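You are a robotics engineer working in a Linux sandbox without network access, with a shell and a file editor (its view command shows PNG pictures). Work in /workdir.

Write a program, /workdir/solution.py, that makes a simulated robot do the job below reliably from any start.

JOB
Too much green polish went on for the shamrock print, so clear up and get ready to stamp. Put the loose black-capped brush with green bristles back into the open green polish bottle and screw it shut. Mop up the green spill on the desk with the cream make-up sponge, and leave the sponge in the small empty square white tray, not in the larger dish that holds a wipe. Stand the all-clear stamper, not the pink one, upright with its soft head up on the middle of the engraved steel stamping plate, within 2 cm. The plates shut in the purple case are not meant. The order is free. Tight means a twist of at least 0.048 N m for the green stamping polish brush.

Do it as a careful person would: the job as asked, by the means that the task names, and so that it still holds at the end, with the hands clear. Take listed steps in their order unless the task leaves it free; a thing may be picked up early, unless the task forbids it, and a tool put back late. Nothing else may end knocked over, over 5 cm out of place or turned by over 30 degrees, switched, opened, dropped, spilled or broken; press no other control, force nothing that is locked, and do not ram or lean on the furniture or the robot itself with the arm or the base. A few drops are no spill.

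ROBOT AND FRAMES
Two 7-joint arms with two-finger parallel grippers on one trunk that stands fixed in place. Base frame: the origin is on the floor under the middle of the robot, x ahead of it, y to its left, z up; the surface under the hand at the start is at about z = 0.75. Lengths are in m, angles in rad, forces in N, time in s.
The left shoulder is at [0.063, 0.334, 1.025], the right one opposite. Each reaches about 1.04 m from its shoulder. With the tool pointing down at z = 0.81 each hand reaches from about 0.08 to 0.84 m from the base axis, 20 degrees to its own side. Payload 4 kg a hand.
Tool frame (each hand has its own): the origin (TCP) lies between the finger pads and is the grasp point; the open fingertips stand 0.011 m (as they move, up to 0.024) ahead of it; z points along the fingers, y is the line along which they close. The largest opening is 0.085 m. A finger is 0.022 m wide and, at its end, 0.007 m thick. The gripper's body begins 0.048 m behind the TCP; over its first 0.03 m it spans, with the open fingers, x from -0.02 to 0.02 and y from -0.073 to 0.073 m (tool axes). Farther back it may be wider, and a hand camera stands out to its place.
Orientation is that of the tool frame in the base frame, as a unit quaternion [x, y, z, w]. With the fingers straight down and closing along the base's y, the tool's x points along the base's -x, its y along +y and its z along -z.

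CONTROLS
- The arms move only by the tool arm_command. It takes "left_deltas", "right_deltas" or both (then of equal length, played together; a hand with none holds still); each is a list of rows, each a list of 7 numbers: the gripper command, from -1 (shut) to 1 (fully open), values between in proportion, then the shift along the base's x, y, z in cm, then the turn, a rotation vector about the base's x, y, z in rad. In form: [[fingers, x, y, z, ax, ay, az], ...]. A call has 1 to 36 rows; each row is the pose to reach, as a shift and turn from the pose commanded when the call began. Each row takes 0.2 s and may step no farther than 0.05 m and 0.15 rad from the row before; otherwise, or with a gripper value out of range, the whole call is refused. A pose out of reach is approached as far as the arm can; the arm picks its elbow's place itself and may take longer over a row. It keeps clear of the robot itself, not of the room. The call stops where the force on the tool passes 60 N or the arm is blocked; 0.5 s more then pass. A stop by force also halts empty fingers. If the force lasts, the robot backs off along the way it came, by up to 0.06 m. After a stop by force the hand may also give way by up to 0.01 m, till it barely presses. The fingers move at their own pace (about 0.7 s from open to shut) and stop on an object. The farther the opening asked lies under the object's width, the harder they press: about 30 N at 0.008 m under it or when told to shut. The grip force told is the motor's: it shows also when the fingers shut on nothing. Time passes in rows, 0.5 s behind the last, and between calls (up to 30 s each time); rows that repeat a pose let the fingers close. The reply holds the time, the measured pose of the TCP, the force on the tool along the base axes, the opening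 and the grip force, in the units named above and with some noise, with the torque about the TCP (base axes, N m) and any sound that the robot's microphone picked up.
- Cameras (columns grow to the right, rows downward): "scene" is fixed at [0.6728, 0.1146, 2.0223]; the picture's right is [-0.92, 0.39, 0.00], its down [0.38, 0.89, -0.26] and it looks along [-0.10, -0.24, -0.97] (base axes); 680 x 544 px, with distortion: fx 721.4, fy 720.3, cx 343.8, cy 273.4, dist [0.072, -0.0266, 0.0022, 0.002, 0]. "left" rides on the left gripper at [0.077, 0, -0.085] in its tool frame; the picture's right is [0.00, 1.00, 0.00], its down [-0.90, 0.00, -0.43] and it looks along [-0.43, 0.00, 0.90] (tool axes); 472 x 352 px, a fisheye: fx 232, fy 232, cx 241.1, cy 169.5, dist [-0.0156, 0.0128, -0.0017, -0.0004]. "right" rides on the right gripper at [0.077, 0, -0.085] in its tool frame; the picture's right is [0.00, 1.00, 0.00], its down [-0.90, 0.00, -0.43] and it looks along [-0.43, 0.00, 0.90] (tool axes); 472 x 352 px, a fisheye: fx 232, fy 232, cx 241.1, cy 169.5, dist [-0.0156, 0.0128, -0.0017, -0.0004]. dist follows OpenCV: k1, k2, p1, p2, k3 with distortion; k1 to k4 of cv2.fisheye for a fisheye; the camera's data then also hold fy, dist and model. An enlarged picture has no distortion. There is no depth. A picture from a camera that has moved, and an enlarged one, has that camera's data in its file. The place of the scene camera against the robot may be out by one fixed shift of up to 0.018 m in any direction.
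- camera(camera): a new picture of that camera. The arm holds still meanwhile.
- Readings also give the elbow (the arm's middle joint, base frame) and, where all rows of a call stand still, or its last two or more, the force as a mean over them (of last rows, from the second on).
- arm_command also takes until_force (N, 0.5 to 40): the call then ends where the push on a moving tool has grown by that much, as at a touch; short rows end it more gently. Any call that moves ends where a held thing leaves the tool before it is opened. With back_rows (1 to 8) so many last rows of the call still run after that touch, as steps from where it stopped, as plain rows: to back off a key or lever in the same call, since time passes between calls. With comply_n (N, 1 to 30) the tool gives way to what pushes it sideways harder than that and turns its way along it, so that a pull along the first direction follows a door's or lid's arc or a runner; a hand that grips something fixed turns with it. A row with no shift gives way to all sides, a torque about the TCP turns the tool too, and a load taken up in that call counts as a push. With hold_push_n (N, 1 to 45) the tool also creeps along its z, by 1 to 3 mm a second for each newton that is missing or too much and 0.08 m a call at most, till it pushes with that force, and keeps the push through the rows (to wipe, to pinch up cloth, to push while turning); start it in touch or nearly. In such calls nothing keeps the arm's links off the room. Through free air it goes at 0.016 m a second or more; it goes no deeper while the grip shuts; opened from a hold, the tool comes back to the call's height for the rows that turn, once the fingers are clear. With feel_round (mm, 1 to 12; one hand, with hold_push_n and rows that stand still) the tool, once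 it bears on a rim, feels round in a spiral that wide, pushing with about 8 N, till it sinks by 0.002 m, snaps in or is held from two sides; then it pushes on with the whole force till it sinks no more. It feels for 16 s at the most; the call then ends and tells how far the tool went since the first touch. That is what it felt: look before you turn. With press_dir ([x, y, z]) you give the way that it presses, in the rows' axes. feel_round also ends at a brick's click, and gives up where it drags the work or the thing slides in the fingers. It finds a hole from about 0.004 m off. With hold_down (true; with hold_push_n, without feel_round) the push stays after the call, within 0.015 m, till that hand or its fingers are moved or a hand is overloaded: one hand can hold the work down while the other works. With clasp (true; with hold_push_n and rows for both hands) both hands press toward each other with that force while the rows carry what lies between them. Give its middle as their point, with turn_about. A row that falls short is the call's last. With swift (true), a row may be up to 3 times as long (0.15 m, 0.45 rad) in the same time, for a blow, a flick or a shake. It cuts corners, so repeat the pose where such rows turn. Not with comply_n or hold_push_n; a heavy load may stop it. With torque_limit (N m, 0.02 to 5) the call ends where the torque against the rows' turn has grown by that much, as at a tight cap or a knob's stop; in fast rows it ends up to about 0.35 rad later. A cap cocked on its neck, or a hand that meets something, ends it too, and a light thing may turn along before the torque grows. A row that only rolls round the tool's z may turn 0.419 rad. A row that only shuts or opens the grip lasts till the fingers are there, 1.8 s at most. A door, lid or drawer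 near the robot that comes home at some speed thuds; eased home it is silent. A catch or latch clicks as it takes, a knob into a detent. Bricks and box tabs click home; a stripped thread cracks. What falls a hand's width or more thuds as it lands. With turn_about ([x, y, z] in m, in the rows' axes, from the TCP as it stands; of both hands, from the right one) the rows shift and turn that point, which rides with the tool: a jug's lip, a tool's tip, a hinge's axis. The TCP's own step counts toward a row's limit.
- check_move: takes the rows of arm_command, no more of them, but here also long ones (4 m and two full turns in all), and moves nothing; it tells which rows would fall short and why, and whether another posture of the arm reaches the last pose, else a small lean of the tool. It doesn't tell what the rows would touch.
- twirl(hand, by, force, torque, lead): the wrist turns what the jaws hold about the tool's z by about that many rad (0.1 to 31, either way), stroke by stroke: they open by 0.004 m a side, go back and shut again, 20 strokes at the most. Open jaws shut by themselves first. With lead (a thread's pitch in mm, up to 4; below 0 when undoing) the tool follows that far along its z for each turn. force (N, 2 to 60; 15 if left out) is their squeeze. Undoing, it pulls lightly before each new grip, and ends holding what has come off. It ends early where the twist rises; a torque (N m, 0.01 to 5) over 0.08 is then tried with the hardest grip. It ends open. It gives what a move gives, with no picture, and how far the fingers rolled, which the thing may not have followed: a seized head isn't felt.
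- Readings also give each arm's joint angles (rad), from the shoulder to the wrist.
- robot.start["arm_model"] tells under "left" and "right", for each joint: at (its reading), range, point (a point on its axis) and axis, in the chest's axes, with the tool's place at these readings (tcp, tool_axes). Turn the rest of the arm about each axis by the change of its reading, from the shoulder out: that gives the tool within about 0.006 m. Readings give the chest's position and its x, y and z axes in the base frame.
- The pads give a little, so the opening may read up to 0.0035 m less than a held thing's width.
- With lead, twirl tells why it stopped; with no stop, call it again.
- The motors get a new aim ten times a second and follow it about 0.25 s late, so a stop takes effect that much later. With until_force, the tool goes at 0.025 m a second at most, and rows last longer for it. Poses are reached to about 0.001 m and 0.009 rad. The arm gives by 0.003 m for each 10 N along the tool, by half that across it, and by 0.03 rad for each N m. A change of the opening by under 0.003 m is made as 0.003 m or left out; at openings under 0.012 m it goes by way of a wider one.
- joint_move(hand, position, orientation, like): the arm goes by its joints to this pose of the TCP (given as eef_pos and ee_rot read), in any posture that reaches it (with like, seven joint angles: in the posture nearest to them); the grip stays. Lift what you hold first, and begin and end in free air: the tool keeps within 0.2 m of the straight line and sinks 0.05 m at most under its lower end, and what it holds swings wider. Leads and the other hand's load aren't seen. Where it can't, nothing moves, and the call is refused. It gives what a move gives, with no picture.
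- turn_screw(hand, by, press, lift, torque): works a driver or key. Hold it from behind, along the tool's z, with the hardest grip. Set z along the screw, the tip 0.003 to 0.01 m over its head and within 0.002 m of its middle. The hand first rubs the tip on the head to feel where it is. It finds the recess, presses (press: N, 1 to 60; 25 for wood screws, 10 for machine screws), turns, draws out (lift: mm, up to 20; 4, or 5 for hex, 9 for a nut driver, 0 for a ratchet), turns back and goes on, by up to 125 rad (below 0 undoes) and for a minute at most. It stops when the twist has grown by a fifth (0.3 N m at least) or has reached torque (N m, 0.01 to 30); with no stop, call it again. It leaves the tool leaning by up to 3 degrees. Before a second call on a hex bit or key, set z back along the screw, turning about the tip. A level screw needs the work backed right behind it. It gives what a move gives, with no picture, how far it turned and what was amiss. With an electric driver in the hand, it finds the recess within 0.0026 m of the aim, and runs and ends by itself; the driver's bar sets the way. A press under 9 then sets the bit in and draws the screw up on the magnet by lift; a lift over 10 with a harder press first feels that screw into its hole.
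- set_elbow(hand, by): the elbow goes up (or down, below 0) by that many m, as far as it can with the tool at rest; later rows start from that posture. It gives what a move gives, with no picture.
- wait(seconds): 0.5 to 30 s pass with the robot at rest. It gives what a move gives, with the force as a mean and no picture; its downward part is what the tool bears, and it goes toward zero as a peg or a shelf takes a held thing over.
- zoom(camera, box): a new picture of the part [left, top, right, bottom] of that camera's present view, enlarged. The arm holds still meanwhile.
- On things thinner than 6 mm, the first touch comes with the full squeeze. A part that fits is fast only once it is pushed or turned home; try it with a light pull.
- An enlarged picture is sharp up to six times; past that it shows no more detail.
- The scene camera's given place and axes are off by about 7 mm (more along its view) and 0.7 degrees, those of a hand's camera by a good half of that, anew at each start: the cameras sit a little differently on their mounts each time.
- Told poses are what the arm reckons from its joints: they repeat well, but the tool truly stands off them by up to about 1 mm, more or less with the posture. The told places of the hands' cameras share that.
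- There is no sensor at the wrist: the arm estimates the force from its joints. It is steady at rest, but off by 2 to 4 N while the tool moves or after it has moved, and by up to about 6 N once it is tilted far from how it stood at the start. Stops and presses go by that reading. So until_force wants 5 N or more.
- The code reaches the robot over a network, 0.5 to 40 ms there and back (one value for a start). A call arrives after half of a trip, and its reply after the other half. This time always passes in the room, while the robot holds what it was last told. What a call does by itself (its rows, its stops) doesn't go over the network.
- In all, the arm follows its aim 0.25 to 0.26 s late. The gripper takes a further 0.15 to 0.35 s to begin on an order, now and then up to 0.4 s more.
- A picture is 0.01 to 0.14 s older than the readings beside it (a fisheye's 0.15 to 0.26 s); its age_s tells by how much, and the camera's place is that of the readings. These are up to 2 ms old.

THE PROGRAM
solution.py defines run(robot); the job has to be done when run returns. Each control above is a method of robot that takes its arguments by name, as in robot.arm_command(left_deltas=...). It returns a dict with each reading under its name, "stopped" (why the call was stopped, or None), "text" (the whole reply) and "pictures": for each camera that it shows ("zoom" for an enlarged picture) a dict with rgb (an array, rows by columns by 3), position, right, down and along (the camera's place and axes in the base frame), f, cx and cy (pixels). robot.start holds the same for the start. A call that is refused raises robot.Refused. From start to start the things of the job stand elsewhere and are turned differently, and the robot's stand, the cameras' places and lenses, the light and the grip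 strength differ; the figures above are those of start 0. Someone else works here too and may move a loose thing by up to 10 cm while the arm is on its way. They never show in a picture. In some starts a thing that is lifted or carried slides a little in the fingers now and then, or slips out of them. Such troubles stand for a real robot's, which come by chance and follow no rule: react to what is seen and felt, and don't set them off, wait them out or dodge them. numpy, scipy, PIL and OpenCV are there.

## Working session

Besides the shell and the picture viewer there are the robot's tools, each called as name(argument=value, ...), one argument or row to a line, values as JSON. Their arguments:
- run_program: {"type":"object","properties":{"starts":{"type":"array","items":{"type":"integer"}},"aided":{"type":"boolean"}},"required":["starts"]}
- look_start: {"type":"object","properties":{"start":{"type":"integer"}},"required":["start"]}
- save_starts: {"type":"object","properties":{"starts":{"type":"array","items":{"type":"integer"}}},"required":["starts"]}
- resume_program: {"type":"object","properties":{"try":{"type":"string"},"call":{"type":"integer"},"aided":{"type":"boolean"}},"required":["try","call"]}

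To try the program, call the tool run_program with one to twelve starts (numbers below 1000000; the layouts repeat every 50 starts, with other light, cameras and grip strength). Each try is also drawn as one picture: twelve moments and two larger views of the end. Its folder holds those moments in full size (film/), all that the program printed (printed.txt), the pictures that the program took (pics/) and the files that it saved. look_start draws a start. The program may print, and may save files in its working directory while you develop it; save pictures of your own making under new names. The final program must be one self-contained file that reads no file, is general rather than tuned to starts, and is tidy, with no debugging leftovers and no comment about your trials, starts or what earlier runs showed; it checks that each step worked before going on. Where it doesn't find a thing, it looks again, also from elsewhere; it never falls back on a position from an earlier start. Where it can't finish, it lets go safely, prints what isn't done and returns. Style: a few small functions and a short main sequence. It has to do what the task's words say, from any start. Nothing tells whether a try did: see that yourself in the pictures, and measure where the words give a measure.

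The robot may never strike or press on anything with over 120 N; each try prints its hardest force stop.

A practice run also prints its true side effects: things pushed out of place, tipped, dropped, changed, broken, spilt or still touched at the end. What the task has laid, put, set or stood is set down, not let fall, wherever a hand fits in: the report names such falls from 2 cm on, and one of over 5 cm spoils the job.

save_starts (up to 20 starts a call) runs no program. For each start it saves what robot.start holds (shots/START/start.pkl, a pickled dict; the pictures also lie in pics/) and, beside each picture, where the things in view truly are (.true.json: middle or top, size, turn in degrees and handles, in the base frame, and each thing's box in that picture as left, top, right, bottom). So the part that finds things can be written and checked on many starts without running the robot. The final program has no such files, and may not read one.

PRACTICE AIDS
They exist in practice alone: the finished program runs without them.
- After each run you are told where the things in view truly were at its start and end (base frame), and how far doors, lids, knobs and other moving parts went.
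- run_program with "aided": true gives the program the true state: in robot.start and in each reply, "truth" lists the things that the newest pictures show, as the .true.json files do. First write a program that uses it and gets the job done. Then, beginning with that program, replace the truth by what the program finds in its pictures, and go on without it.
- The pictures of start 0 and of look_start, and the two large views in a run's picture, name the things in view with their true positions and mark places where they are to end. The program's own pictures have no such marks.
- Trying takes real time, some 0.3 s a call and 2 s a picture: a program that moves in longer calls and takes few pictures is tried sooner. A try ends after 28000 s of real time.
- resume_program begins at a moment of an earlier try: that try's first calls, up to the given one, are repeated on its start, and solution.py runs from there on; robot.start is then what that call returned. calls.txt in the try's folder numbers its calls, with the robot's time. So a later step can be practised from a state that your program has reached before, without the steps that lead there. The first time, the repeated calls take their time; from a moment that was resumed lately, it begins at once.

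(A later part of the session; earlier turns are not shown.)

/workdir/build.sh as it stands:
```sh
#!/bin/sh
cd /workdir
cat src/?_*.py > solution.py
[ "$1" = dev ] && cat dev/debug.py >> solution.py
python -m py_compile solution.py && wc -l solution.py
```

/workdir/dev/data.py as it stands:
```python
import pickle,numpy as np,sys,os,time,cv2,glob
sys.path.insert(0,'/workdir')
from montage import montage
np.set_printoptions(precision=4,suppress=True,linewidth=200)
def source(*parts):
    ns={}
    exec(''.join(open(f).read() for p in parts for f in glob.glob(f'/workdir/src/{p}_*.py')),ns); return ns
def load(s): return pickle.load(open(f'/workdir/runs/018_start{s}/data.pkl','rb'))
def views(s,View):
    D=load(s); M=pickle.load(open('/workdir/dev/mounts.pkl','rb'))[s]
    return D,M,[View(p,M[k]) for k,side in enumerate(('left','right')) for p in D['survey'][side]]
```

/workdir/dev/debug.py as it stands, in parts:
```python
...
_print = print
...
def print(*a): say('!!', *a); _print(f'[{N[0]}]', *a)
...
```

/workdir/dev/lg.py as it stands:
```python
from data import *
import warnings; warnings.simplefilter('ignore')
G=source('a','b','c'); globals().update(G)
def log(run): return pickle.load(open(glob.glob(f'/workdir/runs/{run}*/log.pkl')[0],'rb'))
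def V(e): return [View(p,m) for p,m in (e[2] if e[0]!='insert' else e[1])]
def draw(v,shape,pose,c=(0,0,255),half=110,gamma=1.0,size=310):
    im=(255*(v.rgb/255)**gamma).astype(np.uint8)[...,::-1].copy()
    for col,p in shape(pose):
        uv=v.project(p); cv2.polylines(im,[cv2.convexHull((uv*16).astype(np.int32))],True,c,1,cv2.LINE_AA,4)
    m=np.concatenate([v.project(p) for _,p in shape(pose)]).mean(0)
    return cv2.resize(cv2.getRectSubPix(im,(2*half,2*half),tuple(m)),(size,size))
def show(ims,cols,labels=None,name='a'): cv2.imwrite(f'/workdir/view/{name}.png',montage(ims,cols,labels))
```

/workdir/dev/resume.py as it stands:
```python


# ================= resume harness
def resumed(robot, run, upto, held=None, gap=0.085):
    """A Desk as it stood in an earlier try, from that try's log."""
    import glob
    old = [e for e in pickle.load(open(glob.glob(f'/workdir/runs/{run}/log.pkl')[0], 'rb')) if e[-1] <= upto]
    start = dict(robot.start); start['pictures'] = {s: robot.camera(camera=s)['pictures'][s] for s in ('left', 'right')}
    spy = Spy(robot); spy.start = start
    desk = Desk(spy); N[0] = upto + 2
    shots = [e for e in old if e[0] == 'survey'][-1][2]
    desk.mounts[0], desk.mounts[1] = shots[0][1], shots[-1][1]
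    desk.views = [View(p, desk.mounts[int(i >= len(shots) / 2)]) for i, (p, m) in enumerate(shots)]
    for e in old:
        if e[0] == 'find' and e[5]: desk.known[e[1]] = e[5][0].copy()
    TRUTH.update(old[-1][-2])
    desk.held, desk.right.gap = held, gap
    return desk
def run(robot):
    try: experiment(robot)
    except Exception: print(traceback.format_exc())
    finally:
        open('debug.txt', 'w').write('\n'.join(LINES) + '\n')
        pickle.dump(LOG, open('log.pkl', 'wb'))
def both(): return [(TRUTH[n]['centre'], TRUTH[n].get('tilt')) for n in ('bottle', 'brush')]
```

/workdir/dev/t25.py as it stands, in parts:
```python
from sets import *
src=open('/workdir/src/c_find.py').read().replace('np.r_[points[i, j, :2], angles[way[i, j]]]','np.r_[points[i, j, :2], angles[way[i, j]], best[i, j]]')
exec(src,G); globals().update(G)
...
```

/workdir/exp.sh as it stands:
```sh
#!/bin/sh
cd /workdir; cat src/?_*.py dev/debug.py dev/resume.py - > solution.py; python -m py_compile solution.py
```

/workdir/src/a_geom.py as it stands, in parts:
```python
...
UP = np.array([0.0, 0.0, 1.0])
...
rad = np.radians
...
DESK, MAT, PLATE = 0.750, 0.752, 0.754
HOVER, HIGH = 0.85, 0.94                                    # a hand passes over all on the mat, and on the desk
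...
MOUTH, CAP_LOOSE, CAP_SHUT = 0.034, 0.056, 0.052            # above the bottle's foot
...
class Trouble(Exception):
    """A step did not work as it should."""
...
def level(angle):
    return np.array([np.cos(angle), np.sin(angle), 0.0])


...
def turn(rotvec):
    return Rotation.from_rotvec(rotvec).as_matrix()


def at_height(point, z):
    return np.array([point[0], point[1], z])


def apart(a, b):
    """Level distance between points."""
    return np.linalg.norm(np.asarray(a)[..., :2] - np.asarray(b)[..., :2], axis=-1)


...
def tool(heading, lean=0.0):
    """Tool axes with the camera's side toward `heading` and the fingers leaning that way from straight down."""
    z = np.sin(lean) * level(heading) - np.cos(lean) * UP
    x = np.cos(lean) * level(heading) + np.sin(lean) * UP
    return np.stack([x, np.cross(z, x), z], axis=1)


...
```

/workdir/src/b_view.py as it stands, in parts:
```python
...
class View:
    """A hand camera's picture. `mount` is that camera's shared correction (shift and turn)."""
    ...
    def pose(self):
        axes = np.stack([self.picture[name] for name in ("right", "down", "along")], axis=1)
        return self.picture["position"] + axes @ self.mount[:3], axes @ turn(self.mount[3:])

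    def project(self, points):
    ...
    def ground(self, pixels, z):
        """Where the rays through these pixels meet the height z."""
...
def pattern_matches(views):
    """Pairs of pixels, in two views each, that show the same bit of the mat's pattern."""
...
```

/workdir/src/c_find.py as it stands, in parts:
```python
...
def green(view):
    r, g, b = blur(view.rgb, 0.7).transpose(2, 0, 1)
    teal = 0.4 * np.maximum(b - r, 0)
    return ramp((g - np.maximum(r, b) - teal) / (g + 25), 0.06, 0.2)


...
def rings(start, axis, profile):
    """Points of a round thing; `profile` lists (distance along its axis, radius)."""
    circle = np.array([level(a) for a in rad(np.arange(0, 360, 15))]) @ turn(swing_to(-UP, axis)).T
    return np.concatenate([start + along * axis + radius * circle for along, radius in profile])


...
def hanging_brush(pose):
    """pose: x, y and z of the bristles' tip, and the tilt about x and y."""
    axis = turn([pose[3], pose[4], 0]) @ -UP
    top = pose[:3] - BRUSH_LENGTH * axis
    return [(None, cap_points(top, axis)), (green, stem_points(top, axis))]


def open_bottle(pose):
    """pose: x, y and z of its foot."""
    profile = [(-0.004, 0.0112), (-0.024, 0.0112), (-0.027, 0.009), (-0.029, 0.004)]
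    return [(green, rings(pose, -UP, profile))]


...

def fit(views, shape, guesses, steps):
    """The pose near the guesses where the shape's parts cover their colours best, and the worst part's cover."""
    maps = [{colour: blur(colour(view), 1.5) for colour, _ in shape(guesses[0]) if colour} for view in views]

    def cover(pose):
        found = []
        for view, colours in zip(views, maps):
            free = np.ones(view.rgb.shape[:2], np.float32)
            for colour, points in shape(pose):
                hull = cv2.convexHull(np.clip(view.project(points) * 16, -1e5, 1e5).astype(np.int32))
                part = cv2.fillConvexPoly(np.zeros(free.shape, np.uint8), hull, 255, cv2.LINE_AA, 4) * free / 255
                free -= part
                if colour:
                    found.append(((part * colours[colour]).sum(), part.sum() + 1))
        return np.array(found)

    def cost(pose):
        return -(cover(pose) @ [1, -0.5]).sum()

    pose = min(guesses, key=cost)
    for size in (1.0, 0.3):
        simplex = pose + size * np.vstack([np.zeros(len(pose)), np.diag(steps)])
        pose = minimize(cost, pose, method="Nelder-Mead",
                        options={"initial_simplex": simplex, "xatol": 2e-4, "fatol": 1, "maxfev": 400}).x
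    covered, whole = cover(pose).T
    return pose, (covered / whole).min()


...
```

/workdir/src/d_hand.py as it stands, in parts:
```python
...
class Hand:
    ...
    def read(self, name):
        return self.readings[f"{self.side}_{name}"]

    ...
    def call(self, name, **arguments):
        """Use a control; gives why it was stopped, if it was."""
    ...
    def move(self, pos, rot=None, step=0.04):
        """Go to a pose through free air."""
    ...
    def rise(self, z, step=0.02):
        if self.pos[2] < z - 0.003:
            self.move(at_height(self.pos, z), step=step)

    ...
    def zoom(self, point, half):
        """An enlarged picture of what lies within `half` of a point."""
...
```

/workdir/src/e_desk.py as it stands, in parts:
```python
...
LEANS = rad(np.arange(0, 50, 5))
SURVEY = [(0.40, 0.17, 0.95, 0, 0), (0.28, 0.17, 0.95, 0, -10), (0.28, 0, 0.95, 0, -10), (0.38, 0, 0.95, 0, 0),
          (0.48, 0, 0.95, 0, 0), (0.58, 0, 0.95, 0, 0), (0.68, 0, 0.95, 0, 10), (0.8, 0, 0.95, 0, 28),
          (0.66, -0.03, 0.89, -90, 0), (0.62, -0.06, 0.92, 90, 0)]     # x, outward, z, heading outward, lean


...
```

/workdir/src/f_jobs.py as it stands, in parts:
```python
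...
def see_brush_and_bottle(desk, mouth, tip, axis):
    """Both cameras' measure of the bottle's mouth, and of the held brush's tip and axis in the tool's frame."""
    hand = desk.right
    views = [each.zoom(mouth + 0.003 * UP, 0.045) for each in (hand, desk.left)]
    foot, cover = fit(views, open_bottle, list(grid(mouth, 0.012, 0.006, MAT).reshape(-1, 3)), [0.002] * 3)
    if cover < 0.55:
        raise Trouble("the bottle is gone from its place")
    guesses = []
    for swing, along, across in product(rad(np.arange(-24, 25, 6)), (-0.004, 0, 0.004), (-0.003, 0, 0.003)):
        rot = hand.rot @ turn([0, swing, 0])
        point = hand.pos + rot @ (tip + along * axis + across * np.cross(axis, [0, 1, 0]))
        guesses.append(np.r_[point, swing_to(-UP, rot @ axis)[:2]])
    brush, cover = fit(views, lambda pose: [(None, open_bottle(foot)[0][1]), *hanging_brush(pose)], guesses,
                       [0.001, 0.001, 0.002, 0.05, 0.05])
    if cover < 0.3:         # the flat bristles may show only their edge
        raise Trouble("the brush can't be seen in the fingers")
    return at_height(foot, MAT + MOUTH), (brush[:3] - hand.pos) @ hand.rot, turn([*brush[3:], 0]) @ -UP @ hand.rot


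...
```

View /workdir/view/a.png

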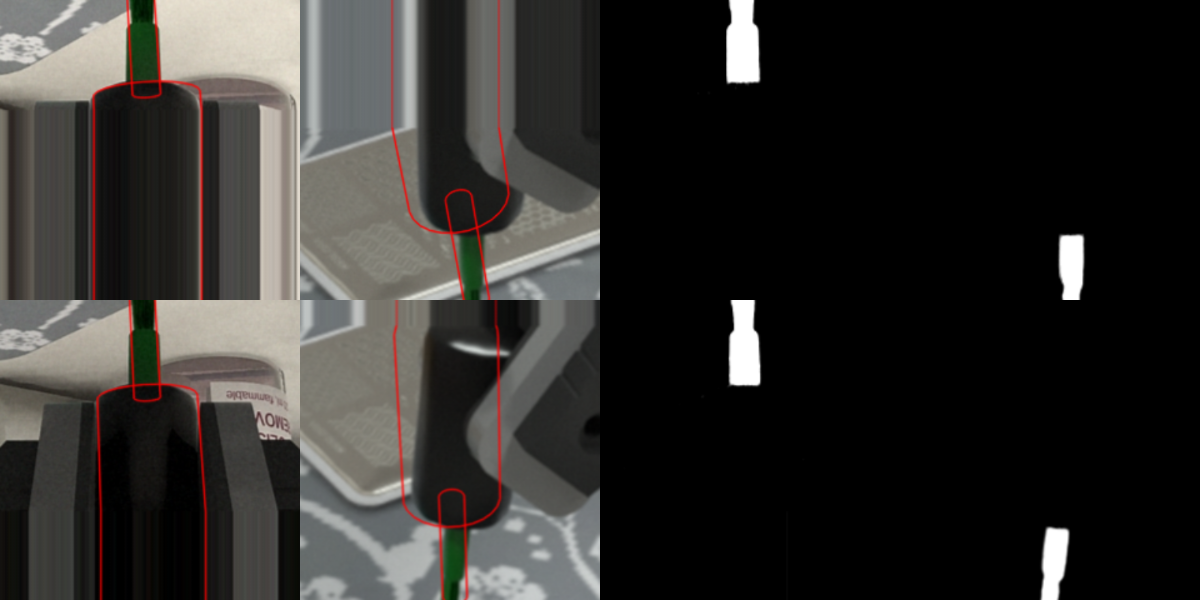

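```bash
cd /workdir/dev; cat > t39.py <<'E'
from lg import *
def entries():
    for d in sorted(glob.glob('/workdir/runs/0[23][1359]_*/log.pkl')):
        n=d.split('/')[-2]
        if n[:3] in('023','025','031'): continue
        for e in [e for e in pickle.load(open(d,'rb')) if e[0]=='insert'][:2]:
            if len(e[2])==2 and len(e[2][1][0])==5 and 'brush' in e[5]: yield n,e
def stem_line(views, pose, foot):
    axis=turn([pose[3],pose[4],0])@-UP
    normals=[];res=[]
    for v in views:
        near=np.zeros(v.rgb.shape[:2],np.uint8)
        cv2.fillConvexPoly(near,cv2.convexHull(v.project(rings(pose[:3],-axis,[(-0.003,0.005),(0.026,0.005)])).astype(np.int32)),1)
        cv2.fillConvexPoly(near,cv2.convexHull(v.project(rings(foot,-UP,[(0,0.013),(-0.027,0.013),(-0.035,0.006)])).astype(np.int32)),0)
        pix=np.argwhere(near*green(v)>0.5)[:,::-1].astype(float)
        c=pix.mean(0); d=np.linalg.svd(pix-c,full_matrices=False)[2][0]
        place=v.pose()[0]; a,b=v.ground(np.array([c,c+20*d]),0)-place
        n=np.cross(a,b); normals.append(n/np.linalg.norm(n))
    ax=np.cross(*normals); ax*=-np.sign(ax[2])/np.linalg.norm(ax)
    return ax
if __name__=='__main__':
  for n,e in entries():
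    vs=V(e); pose=e[2][1][0]; foot=e[2][0][0]; T=e[5]
    ax=turn([pose[3],pose[4],0])@-UP; ax2=stem_line(vs,pose,foot)
    tilt=lambda a:round(float(np.degrees(np.arccos(-a[2]))),1)
    print(n,e[-1],'truth',T['brush']['tilt'],'fit',tilt(ax),'line',tilt(ax2),'footz',round(foot[2]*1000-752,1),'tip-mid z',round((T['brush']['centre'][2]-0.024-pose[2])*1000,1))
E
python t39.py
```

```text
021_start0 182 truth 0 fit 4.8 line 0.5 footz -2.7 tip-mid z -2.1
021_start0 185 truth 5 fit 1.7 line 5.5 footz -2.9 tip-mid z -2.2
021_start1 203 truth 0 fit 2.3 line 0.9 footz -2.5 tip-mid z -1.7
021_start1 206 truth 0 fit 2.3 line 1.2 footz -2.6 tip-mid z -1.5
021_start2 176 truth 0 fit 4.4 line 0.3 footz -3.5 tip-mid z -1.5
021_start2 179 truth 4 fit 5.3 line 5.6 footz -2.2 tip-mid z -2.1
021_start5 170 truth 0 fit 0.4 line 1.1 footz -2.0 tip-mid z -2.5
021_start5 173 truth 0 fit 0.5 line 0.0 footz -2.1 tip-mid z -2.3
029_start0 173 truth 0 fit 8.0 line 0.3 footz -2.4 tip-mid z -0.9
029_start0 176 truth 6 fit 1.5 line 6.1 footz -3.2 tip-mid z -1.1
029_start2 379 truth 0 fit 4.2 line 0.6 footz -3.9 tip-mid z -0.7
029_start2 382 truth 3 fit 2.3 line 2.8 footz -4.0 tip-mid z -0.9
029_start23 168 truth 1 fit 7.8 line 0.4 footz -3.5 tip-mid z -0.6
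029_start23 171 truth 6 fit 1.3 line 5.7 footz -2.9 tip-mid z -1.2
029_start28 165 truth 0 fit 7.0 line 0.3 footz -4.1 tip-mid z -0.5
029_start28 168 truth 5 fit 0.4 line 4.6 footz -3.8 tip-mid z -1.0
029_start6 171 truth 0 fit 3.7 line 0.6 footz -2.5 tip-mid z -1.1
029_start6 174 truth 2 fit 1.8 line 2.8 footz -1.9 tip-mid z -1.4
029_start8 217 truth 0 fit 2.3 line 0.0 footz -2.0 tip-mid z -1.3
029_start8 220 truth 0 fit 2.1 line 0.6 footz -2.1 tip-mid z -1.8
033_start15 213 truth 1 fit 1.3 line 0.7 footz -1.5 tip-mid z -1.7
033_start15 216 truth 1 fit 2.4 line 0.6 footz -2.0 tip-mid z -1.5
033_start28 278 truth 0 fit 2.9 line 1.3 footz -4.1 tip-mid z -0.5
033_start28 311 truth 0 fit 0.3 line 1.3 footz -3.5 tip-mid z -0.6
033_start37 465 truth 0 fit 6.3 line 1.5 footz -3.6 tip-mid z -0.6
033_start37 468 truth 4 fit 1.1 line 3.4 footz -3.5 tip-mid z -1.2
033_start4 198 truth 0 fit 3.4 line 0.5 footz -2.7 tip-mid z -0.7
033_start4 201 truth 3 fit 1.3 line 2.9 footz -2.2 tip-mid z -1.4
033_start6 219 truth 1 fit 4.7 line 0.2 footz -0.6 tip-mid z -1.9
033_start6 222 truth 4 fit 2.5 line 3.4 footz -1.0 tip-mid z -2.1
033_start7 205 truth 0 fit 7.0 line 0.2 footz -3.7 tip-mid z -0.6
033_start7 208 truth 5 fit 0.7 line 4.9 footz -3.4 tip-mid z -1.2
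035_start10 194 truth 0 fit 5.3 line 2.8 footz -2.6 tip-mid z -0.5
035_start10 197 truth 3 fit 1.8 line 2.8 footz -2.8 tip-mid z -0.4
035_start11 192 truth 0 fit 5.3 line 0.6 footz -2.2 tip-mid z -1.7
035_start11 195 truth 4 fit 0.5 line 3.2 footz -1.7 tip-mid z -2.2
035_start12 227 truth 1 fit 5.7 line 0.4 footz -3.6 tip-mid z -0.6
035_start12 230 truth 5 fit 1.5 line 3.7 footz -3.8 tip-mid z -1.6
035_start13 205 truth 0 fit 10.5 line 0.6 footz -3.7 tip-mid z -1.5
035_start13 208 truth 7 fit 1.6 line 7.1 footz -3.8 tip-mid z -1.6
035_start14 201 truth 0 fit 11.0 line 0.6 footz -3.1 tip-mid z -2.2
035_start14 204 truth 8 fit 1.0 line 7.5 footz -2.8 tip-mid z -2.4
035_start28 193 truth 1 fit 5.1 line 1.2 footz -3.7 tip-mid z -0.8
035_start28 196 truth 4 fit 2.5 line 4.5 footz -4.2 tip-mid z -0.3
035_start37 222 truth 0 fit 8.8 line 1.5 footz -2.1 tip-mid z -1.9
035_start37 225 truth 6 fit 2.0 line 5.2 footz -3.5 tip-mid z -1.9
035_start9 193 truth 0 fit 6.1 line 0.9 footz -2.5 tip-mid z -2.1
035_start9 196 truth 4 fit 1.1 line 3.4 footz -2.5 tip-mid z -2.4
```

```bash
cd /workdir; python - <<'E'
def sub(f,a,b):
    s=open(f).read(); assert s.count(a)==1,(f,a,s.count(a)); open(f,'w').write(s.replace(a,b))
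sub('src/c_find.py','''def fit(views, shape, guesses, steps):''','''def silhouette(view, points):
    """The share of each pixel that the hull of these points covers."""
    hull = cv2.convexHull(np.clip(view.project(points) * 16, -1e5, 1e5).astype(np.int32))
    return cv2.fillConvexPoly(np.zeros(view.rgb.shape[:2], np.uint8), hull, 255, cv2.LINE_AA, 4) / np.float32(255)


def stem_line(views, brush, foot):
    """The hanging brush's tip and axis, from its stem's middle line in two views; `brush` is its rough pose."""
    around = rings(brush[:3], turn([*brush[3:], 0]) @ UP, [(-0.003, 0.005), (0.026, 0.005)])
    bottle = rings(foot, UP, [(0, 0.013), (0.027, 0.013), (0.035, 0.006)])
    normals, offsets = [], []
    for view in views:
        pixels = np.argwhere(green(view) * silhouette(view, around) - silhouette(view, bottle) > 0.5)[:, ::-1]
        if len(pixels) < 80:
            raise Trouble("the brush can't be seen in the fingers")
        middle, place = pixels.mean(axis=0), view.pose()[0]
        along = np.linalg.svd(pixels - middle, full_matrices=False)[2][0]
        normals.append(np.cross(*view.ground(np.array([middle, middle + 20 * along]), 0) - place))
        offsets.append(normals[-1] @ place)
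    axis = np.cross(*normals)
    return np.linalg.solve([*normals, UP], [*offsets, brush[2]]), -np.sign(axis[2]) * axis / np.linalg.norm(axis)


def fit(views, shape, guesses, steps):''')
sub('src/c_find.py','''                hull = cv2.convexHull(np.clip(view.project(points) * 16, -1e5, 1e5).astype(np.int32))
                part = cv2.fillConvexPoly(np.zeros(free.shape, np.uint8), hull, 255, cv2.LINE_AA, 4) * free / 255
''','''                part = silhouette(view, points) * free
''')
sub('src/f_jobs.py','''    brush, cover = fit(views, lambda pose: [(None, open_bottle(foot)[0][1]), *hanging_brush(pose)], guesses,
                       [0.001, 0.001, 0.002, 0.05, 0.05])
    if cover < 0.3:         # the flat bristles may show only their edge
        raise Trouble("the brush can't be seen in the fingers")
    return at_height(foot, MAT + MOUTH), (brush[:3] - hand.pos) @ hand.rot, turn([*brush[3:], 0]) @ -UP @ hand.rot
''','''    brush, _ = fit(views, lambda pose: [(None, open_bottle(foot)[0][1]), *hanging_brush(pose)], guesses,
                   [0.001, 0.001, 0.002, 0.05, 0.05])
    tip, axis = stem_line(views, brush, foot)
    if apart(tip, brush) > 0.005 or axis[2] > -0.8:
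        raise Trouble("the brush hangs askew in the fingers")
    return at_height(foot, MAT + MOUTH), (tip - hand.pos) @ hand.rot, axis @ hand.rot
''')
E
cd dev; cat > t40.py <<'E'
from lg import *
from t39 import entries
A=[];B=[];M=[];px=[]
for n,e in entries():
    vs=V(e); pose=e[2][1][0]; foot=e[2][0][0]; T=e[5]
    tip,ax=G['stem_line'](vs,pose,foot)
    true=np.array(T['brush']['centre'])+0.024*ax-T['bottle']['centre']
    A.append((pose[:3]-foot-true)[:2]*1000); B.append((tip-foot-true)[:2]*1000); M.append(apart(tip,pose)*1000)
    px.append([int((green(v)*silhouette(v,rings(pose[:3], turn([*pose[3:], 0]) @ UP, [(-0.003, 0.005), (0.026, 0.005)]))>0.5).sum()) for v in vs])
A,B=np.array(A),np.array(B)
print('fit ',A.mean(0),A.std(0),np.abs(A).max(0)); print('line',B.mean(0),B.std(0),np.abs(B).max(0)); print(max(M),np.min(px,0))
E
python t40.py
```

```text
fit  [-0.6913 -0.8311] [0.4777 0.9221] [1.7021 2.7497]
line [-0.2504 -0.369 ] [0.391  0.6567] [1.0091 2.4887]
1.3126635342610276 [ 826 1102]
```

```bash
cd /workdir/dev; cat > t41.py <<'E'
from sets import *
import re
def load(run):
    e=[e for e in log(run) if e[0]=='survey'][0]; M=np.array([e[2][0][1],e[2][-1][1]]); n=len(e[2])//2
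    t=open(glob.glob(f'/workdir/runs/{run}/debug.txt')[0]).read()
    err=np.array([eval(m) for m in re.findall(r'close (?:plate|stamper|bottle|brush|tray) \[(\[.*?\])',t)]); err=err[np.hypot(*err.T)<8].mean(0)
    close=[x for x in log(run) if x[0]=='find' and x[1]=='bottle'][1][2][0][0]
    return M,[View(p,M[i//n]) for i,(p,m) in enumerate(e[2])],err,close
def bias(M,M0,err,close):
    c=np.array([[close['cx'],close['cy']]]); a=View(close,M0[1]); px=np.array([np.array(close['rgb'].shape[1::-1])/2])
    return (err+1000*(View(close,M[1]).ground(px,0.77)-a.ground(px,0.77))[0,:2]).round(1)
if __name__=='__main__':
  for run in ('035_start9','035_start14','035_start12'):
    M,vs,err,close=load(run); print(run,err)
    for a,h,b,t in pattern_matches(vs):
        i,j=vs.index(a),vs.index(b)
        if j>=18:
            g=(a.ground(h,MAT)-b.ground(t,MAT))[:,:2]*1000; print(f'{i}-{j}:{len(h)}{np.median(g,0).round(1)}',end=' ')
    print()
E
python t41.py
```

```text
035_start9 [ 0.     -2.5185]
4-18:26[ 0.7 -0. ] 4-19:19[ 0.4 -0.2] 5-18:17[0.7 0.2] 5-19:29[0.3 0.2] 6-18:13[0.2 0.7] 6-19:43[-1.2  0.6] 7-18:8[ 1.2 -1.1] 7-19:10[-1.7 -1.7] 8-18:32[0.2 0.6] 8-19:11[-0.3  0.2] 9-18:11[ 0.9 -0. ] 14-18:26[ 0.7 -0.2] 14-19:22[ 0.2 -0.1] 15-18:23[ 0.7 -0.2] 15-19:42[ 0.1 -0.3] 16-18:18[ 0.1 -0. ] 16-19:40[-1.5 -0.4] 17-18:10[ 2.4 -0.4] 17-19:13[-0.4 -0.9] 18-19:63[-0.8 -0.1] 
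035_start14 [-0.6593 -1.7741]
4-18:17[1.7 0.5] 4-19:20[1.2 0.8] 5-18:17[ 1.3 -0.1] 5-19:11[0.9 0. ] 6-18:18[0.  0.6] 6-19:18[0.4 1.3] 7-18:8[0.1 0.5] 8-18:27[0.4 0.4] 9-18:13[ 0.6 -0. ] 13-18:29[ 0. -0.] 14-18:9[1.6 0.1] 14-19:30[1.2 0.1] 15-18:29[-0.  -0.1] 15-19:27[-0.1 -0.2] 16-18:25[0.1 0.2] 16-19:18[-0.2  0.1] 17-18:8[0.6 0.4] 17-19:9[0.1 0.5] 18-19:25[-0.4  0.2] 
035_start12 [ 0.1103 -0.0103]
4-18:11[-0.3 -0.7] 5-18:18[-0.3 -0.3] 5-19:14[-0.1  0.2] 6-18:18[ 0.6 -2.1] 6-19:11[ 0.7 -2.6] 8-18:28[-0.3 -0.6] 8-19:14[-0.3 -0.8] 10-19:8[-0.2  0.1] 14-18:11[0.1 0.1] 14-19:13[0.2 0.4] 15-18:32[-0.7 -0.4] 15-19:33[-0.7 -0.6] 16-18:18[ 0.  -0.1] 16-19:38[ 0.4 -0.4] 18-19:26[ 0.  -0.1] 
```

```bash
cd /workdir; ./exp.sh <<'E'
def experiment(robot):
    desk=resumed(robot,'035_start9',86)
    h=desk.right; p=np.array([0.576,-0.049,0.77])
    for z in (0.85,0.95):
      for way in (0,90,180,90,0,-90,-140):
        h.rise(HOVER); h.move(at_height(p,z)-0.077*level(rad(way)),tool(rad(way)))
        out=[]
        for k in range(2):
            v=h.zoom(p,0.04)
            f,c=fit([v],lambda q:open_bottle(at_height(q,MAT)),[p[:2]],[0.002]*2); out.append(((f-p[:2])*1000).round(1))
            h.call('wait',seconds=1)
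            if way!=180: break
        _print(z,way,*out,np.round(h.read('joint angles'),1))
E
```

```text
(no output)
```

resume_program(
  try="035_start9",
  call=86,
  aided=true,
)

```text
start 9: the program ran to its end; ended at 246 s after 48 calls; force stops 0; side effects: none; picture: runs/036_start9/film.png
truly, at the start (base frame, m): stamping polish bottle middle [0.576, -0.049, 0.768], turned 72.0 degrees; make-up sponge middle [0.46, 0.19, 0.761]; bead tray middle [0.516, -0.279, 0.755], turned -9.0 degrees; nail stamper middle [0.726, -0.163, 0.777], turned 99.0 degrees; spring stamping plate middle [0.718, -0.067, 0.753], turned -128.0 degrees; thirty second key middle [0.635, -0.535, 0.829], slid to -0.0 (shut 0.0, open 0.002); emery board middle [0.638, -0.46, 0.752], turned 0.0 degrees; wipe dish middle [0.69, 0.235, 0.754], turned -86.0 degrees; lint-free wipe middle [0.695, 0.232, 0.755], its own corners [[0.659, 0.261, 0.755], [0.669, 0.202, 0.755], [0.73, 0.204, 0.755], [0.72, 0.263, 0.755]], 100% lying open; small glass cup middle [0.77, -0.325, 0.765], turned -90.0 degrees; remover pump lid middle [0.807, 0.24, 0.849], turned to 0.1 degrees (shut 0.0, open 150.0); nail curing lamp middle [0.66, -0.58, 0.789], turned -90.0 degrees; scraper card middle [0.755, 0.098, 0.752], turned -12.0 degrees; sixty second key middle [0.635, -0.625, 0.829], slid to -0.0 (shut 0.0, open 0.002); clean-up brush middle [0.816, -0.359, 0.754], turned -86.0 degrees; remover pump bottle middle [0.811, 0.24, 0.8], turned -90.0 degrees
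truly, at the end (base frame, m): stamping polish bottle middle [0.576, -0.049, 0.768], turned 72.0 degrees; make-up sponge middle [0.46, 0.19, 0.761]; bead tray middle [0.516, -0.279, 0.755], turned -9.0 degrees; nail stamper middle [0.726, -0.163, 0.777], turned 99.0 degrees; spring stamping plate middle [0.718, -0.067, 0.753], turned -128.0 degrees; green stamping polish brush middle [0.711, -0.075, 0.762], turned 116.0 degrees; flowered table mat middle [0.705, -0.05, 0.751], turned -90.0 degrees; scraper card middle [0.755, 0.098, 0.752], turned -12.0 degrees; lint-free wipe middle [0.695, 0.232, 0.755], its own corners [[0.659, 0.261, 0.755], [0.669, 0.202, 0.755], [0.73, 0.204, 0.755], [0.72, 0.263, 0.755]], 100% lying open; wipe dish middle [0.69, 0.235, 0.754], turned -86.0 degrees; remover pump lid middle [0.807, 0.24, 0.849], turned to 0.1 degrees (shut 0.0, open 150.0); remover pump bottle middle [0.811, 0.24, 0.8], turned -90.0 degrees; gold stamping polish brush middle [0.94, -0.022, 0.786], turned -84.0 degrees; black stamping polish brush middle [0.94, 0.034, 0.786], turned -93.0 degrees; red stamping polish brush middle [0.94, -0.078, 0.786], turned -75.0 degrees; white stamping polish brush middle [0.94, 0.09, 0.786], turned -102.0 degrees
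truly, parts that move: thirty second key slides from 0 (shut) to 2 (open) mm: -0 at the start, -0 to -0 on the way, -0 at the end; remover pump lid turns from 0 (shut) to 150 (open) degrees: 0.1 at the start, 0.1 to 0.1 on the way, 0.1 at the end; sixty second key slides from 0 (shut) to 2 (open) mm: -0 at the start, -0 to -0 on the way, -0 at the end; polish mixer cup slides from 0 (shut) to 3 (open) mm: -0 at the start, -0 to -0 on the way, -0 at the end
0.85 0 [-0.6 -2. ] [ 0.4  0.7 -0.4  1.5  0.3  0.9 -0.8]
0.85 90 [ 1.1 -2.2] [-0.   0.9 -0.7  1.4  0.6  1.1  0.7]
0.85 180 [ 0.7 -0.2] [ 0.9 -0.3] [ 0.2  1.2 -1.   0.8  0.9  1.5  2.3]
0.85 90 [ 0.6 -1.8] [-0.   0.9 -0.8  1.4  0.6  1.1  0.7]
0.85 0 [-0.3 -2.3] [ 0.3  0.7 -0.4  1.5  0.3  1.  -0.8]
0.85 -90 [-0.4 -0.6] [ 0.6  0.9  0.   1.  -0.   1.2 -2.2]
0.85 -140 [ 1.  -0.4] [ 0.6  1.   0.2  0.8 -0.2  1.3 -2.9]
0.95 0 [ 0.2 -2.3] [ 0.4  0.6 -0.4  1.4  0.2  1.2 -0.7]
0.95 90 [ 1.4 -2.4] [ 0.   0.8 -0.7  1.2  0.5  1.3  0.8]
0.95 180 [ 0.4 -0.4] [ 1.1 -0.8] [ 0.2  1.1 -0.9  0.6  0.8  1.7  2.4]
0.95 90 [ 0.8 -2.4] [ 0.   0.8 -0.7  1.2  0.5  1.3  0.8]
0.95 0 [-0.  -1.4] [ 0.3  0.6 -0.4  1.4  0.2  1.2 -0.8]
0.95 -90 [-0.4 -1.2] [ 0.6  0.9  0.   0.9 -0.   1.4 -2.2]
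0.95 -140 [ 0.9 -0.9] [ 0.6  1.   0.2  0.6 -0.2  1.6 -2.9]
```

```bash
cd /workdir; python - <<'E'
def sub(f,a,b):
    s=open(f).read(); assert s.count(a)==1,(f,a,s.count(a)); open(f,'w').write(s.replace(a,b))
sub('src/e_desk.py','''SURVEY = [(0.40, 0.17, 0.95, 0, 0), (0.28, 0.17, 0.95, 0, -10), (0.28, 0, 0.95, 0, -10), (0.38, 0, 0.95, 0, 0),
          (0.48, 0, 0.95, 0, 0), (0.58, 0, 0.95, 0, 0), (0.68, 0, 0.95, 0, 10), (0.8, 0, 0.95, 0, 28),
          (0.66, -0.03, 0.89, -90, 0), (0.62, -0.06, 0.92, 90, 0)]     # x, outward, z, heading outward, lean
''','''SURVEY = [  # x, the step outward from the hand's lane, z, heading (outward) and lean in degrees
    (0.40, 0.17, 0.95, 0, 0), (0.28, 0.17, 0.95, 0, -10), (0.28, 0, 0.95, 0, -10), (0.38, 0, 0.95, 0, 0),
    (0.48, 0, 0.95, 0, 0), (0.58, 0, 0.95, 0, 0), (0.68, 0, 0.95, 0, 10), (0.80, 0, 0.95, 0, 28),
    (0.62, -0.06, 0.92, 90, 0), (0.66, -0.03, 0.89, -90, 0), (0.70, -0.08, 0.89, -170, 0)]
''')
E
./build.sh dev
```

```text
1180 solution.py
```

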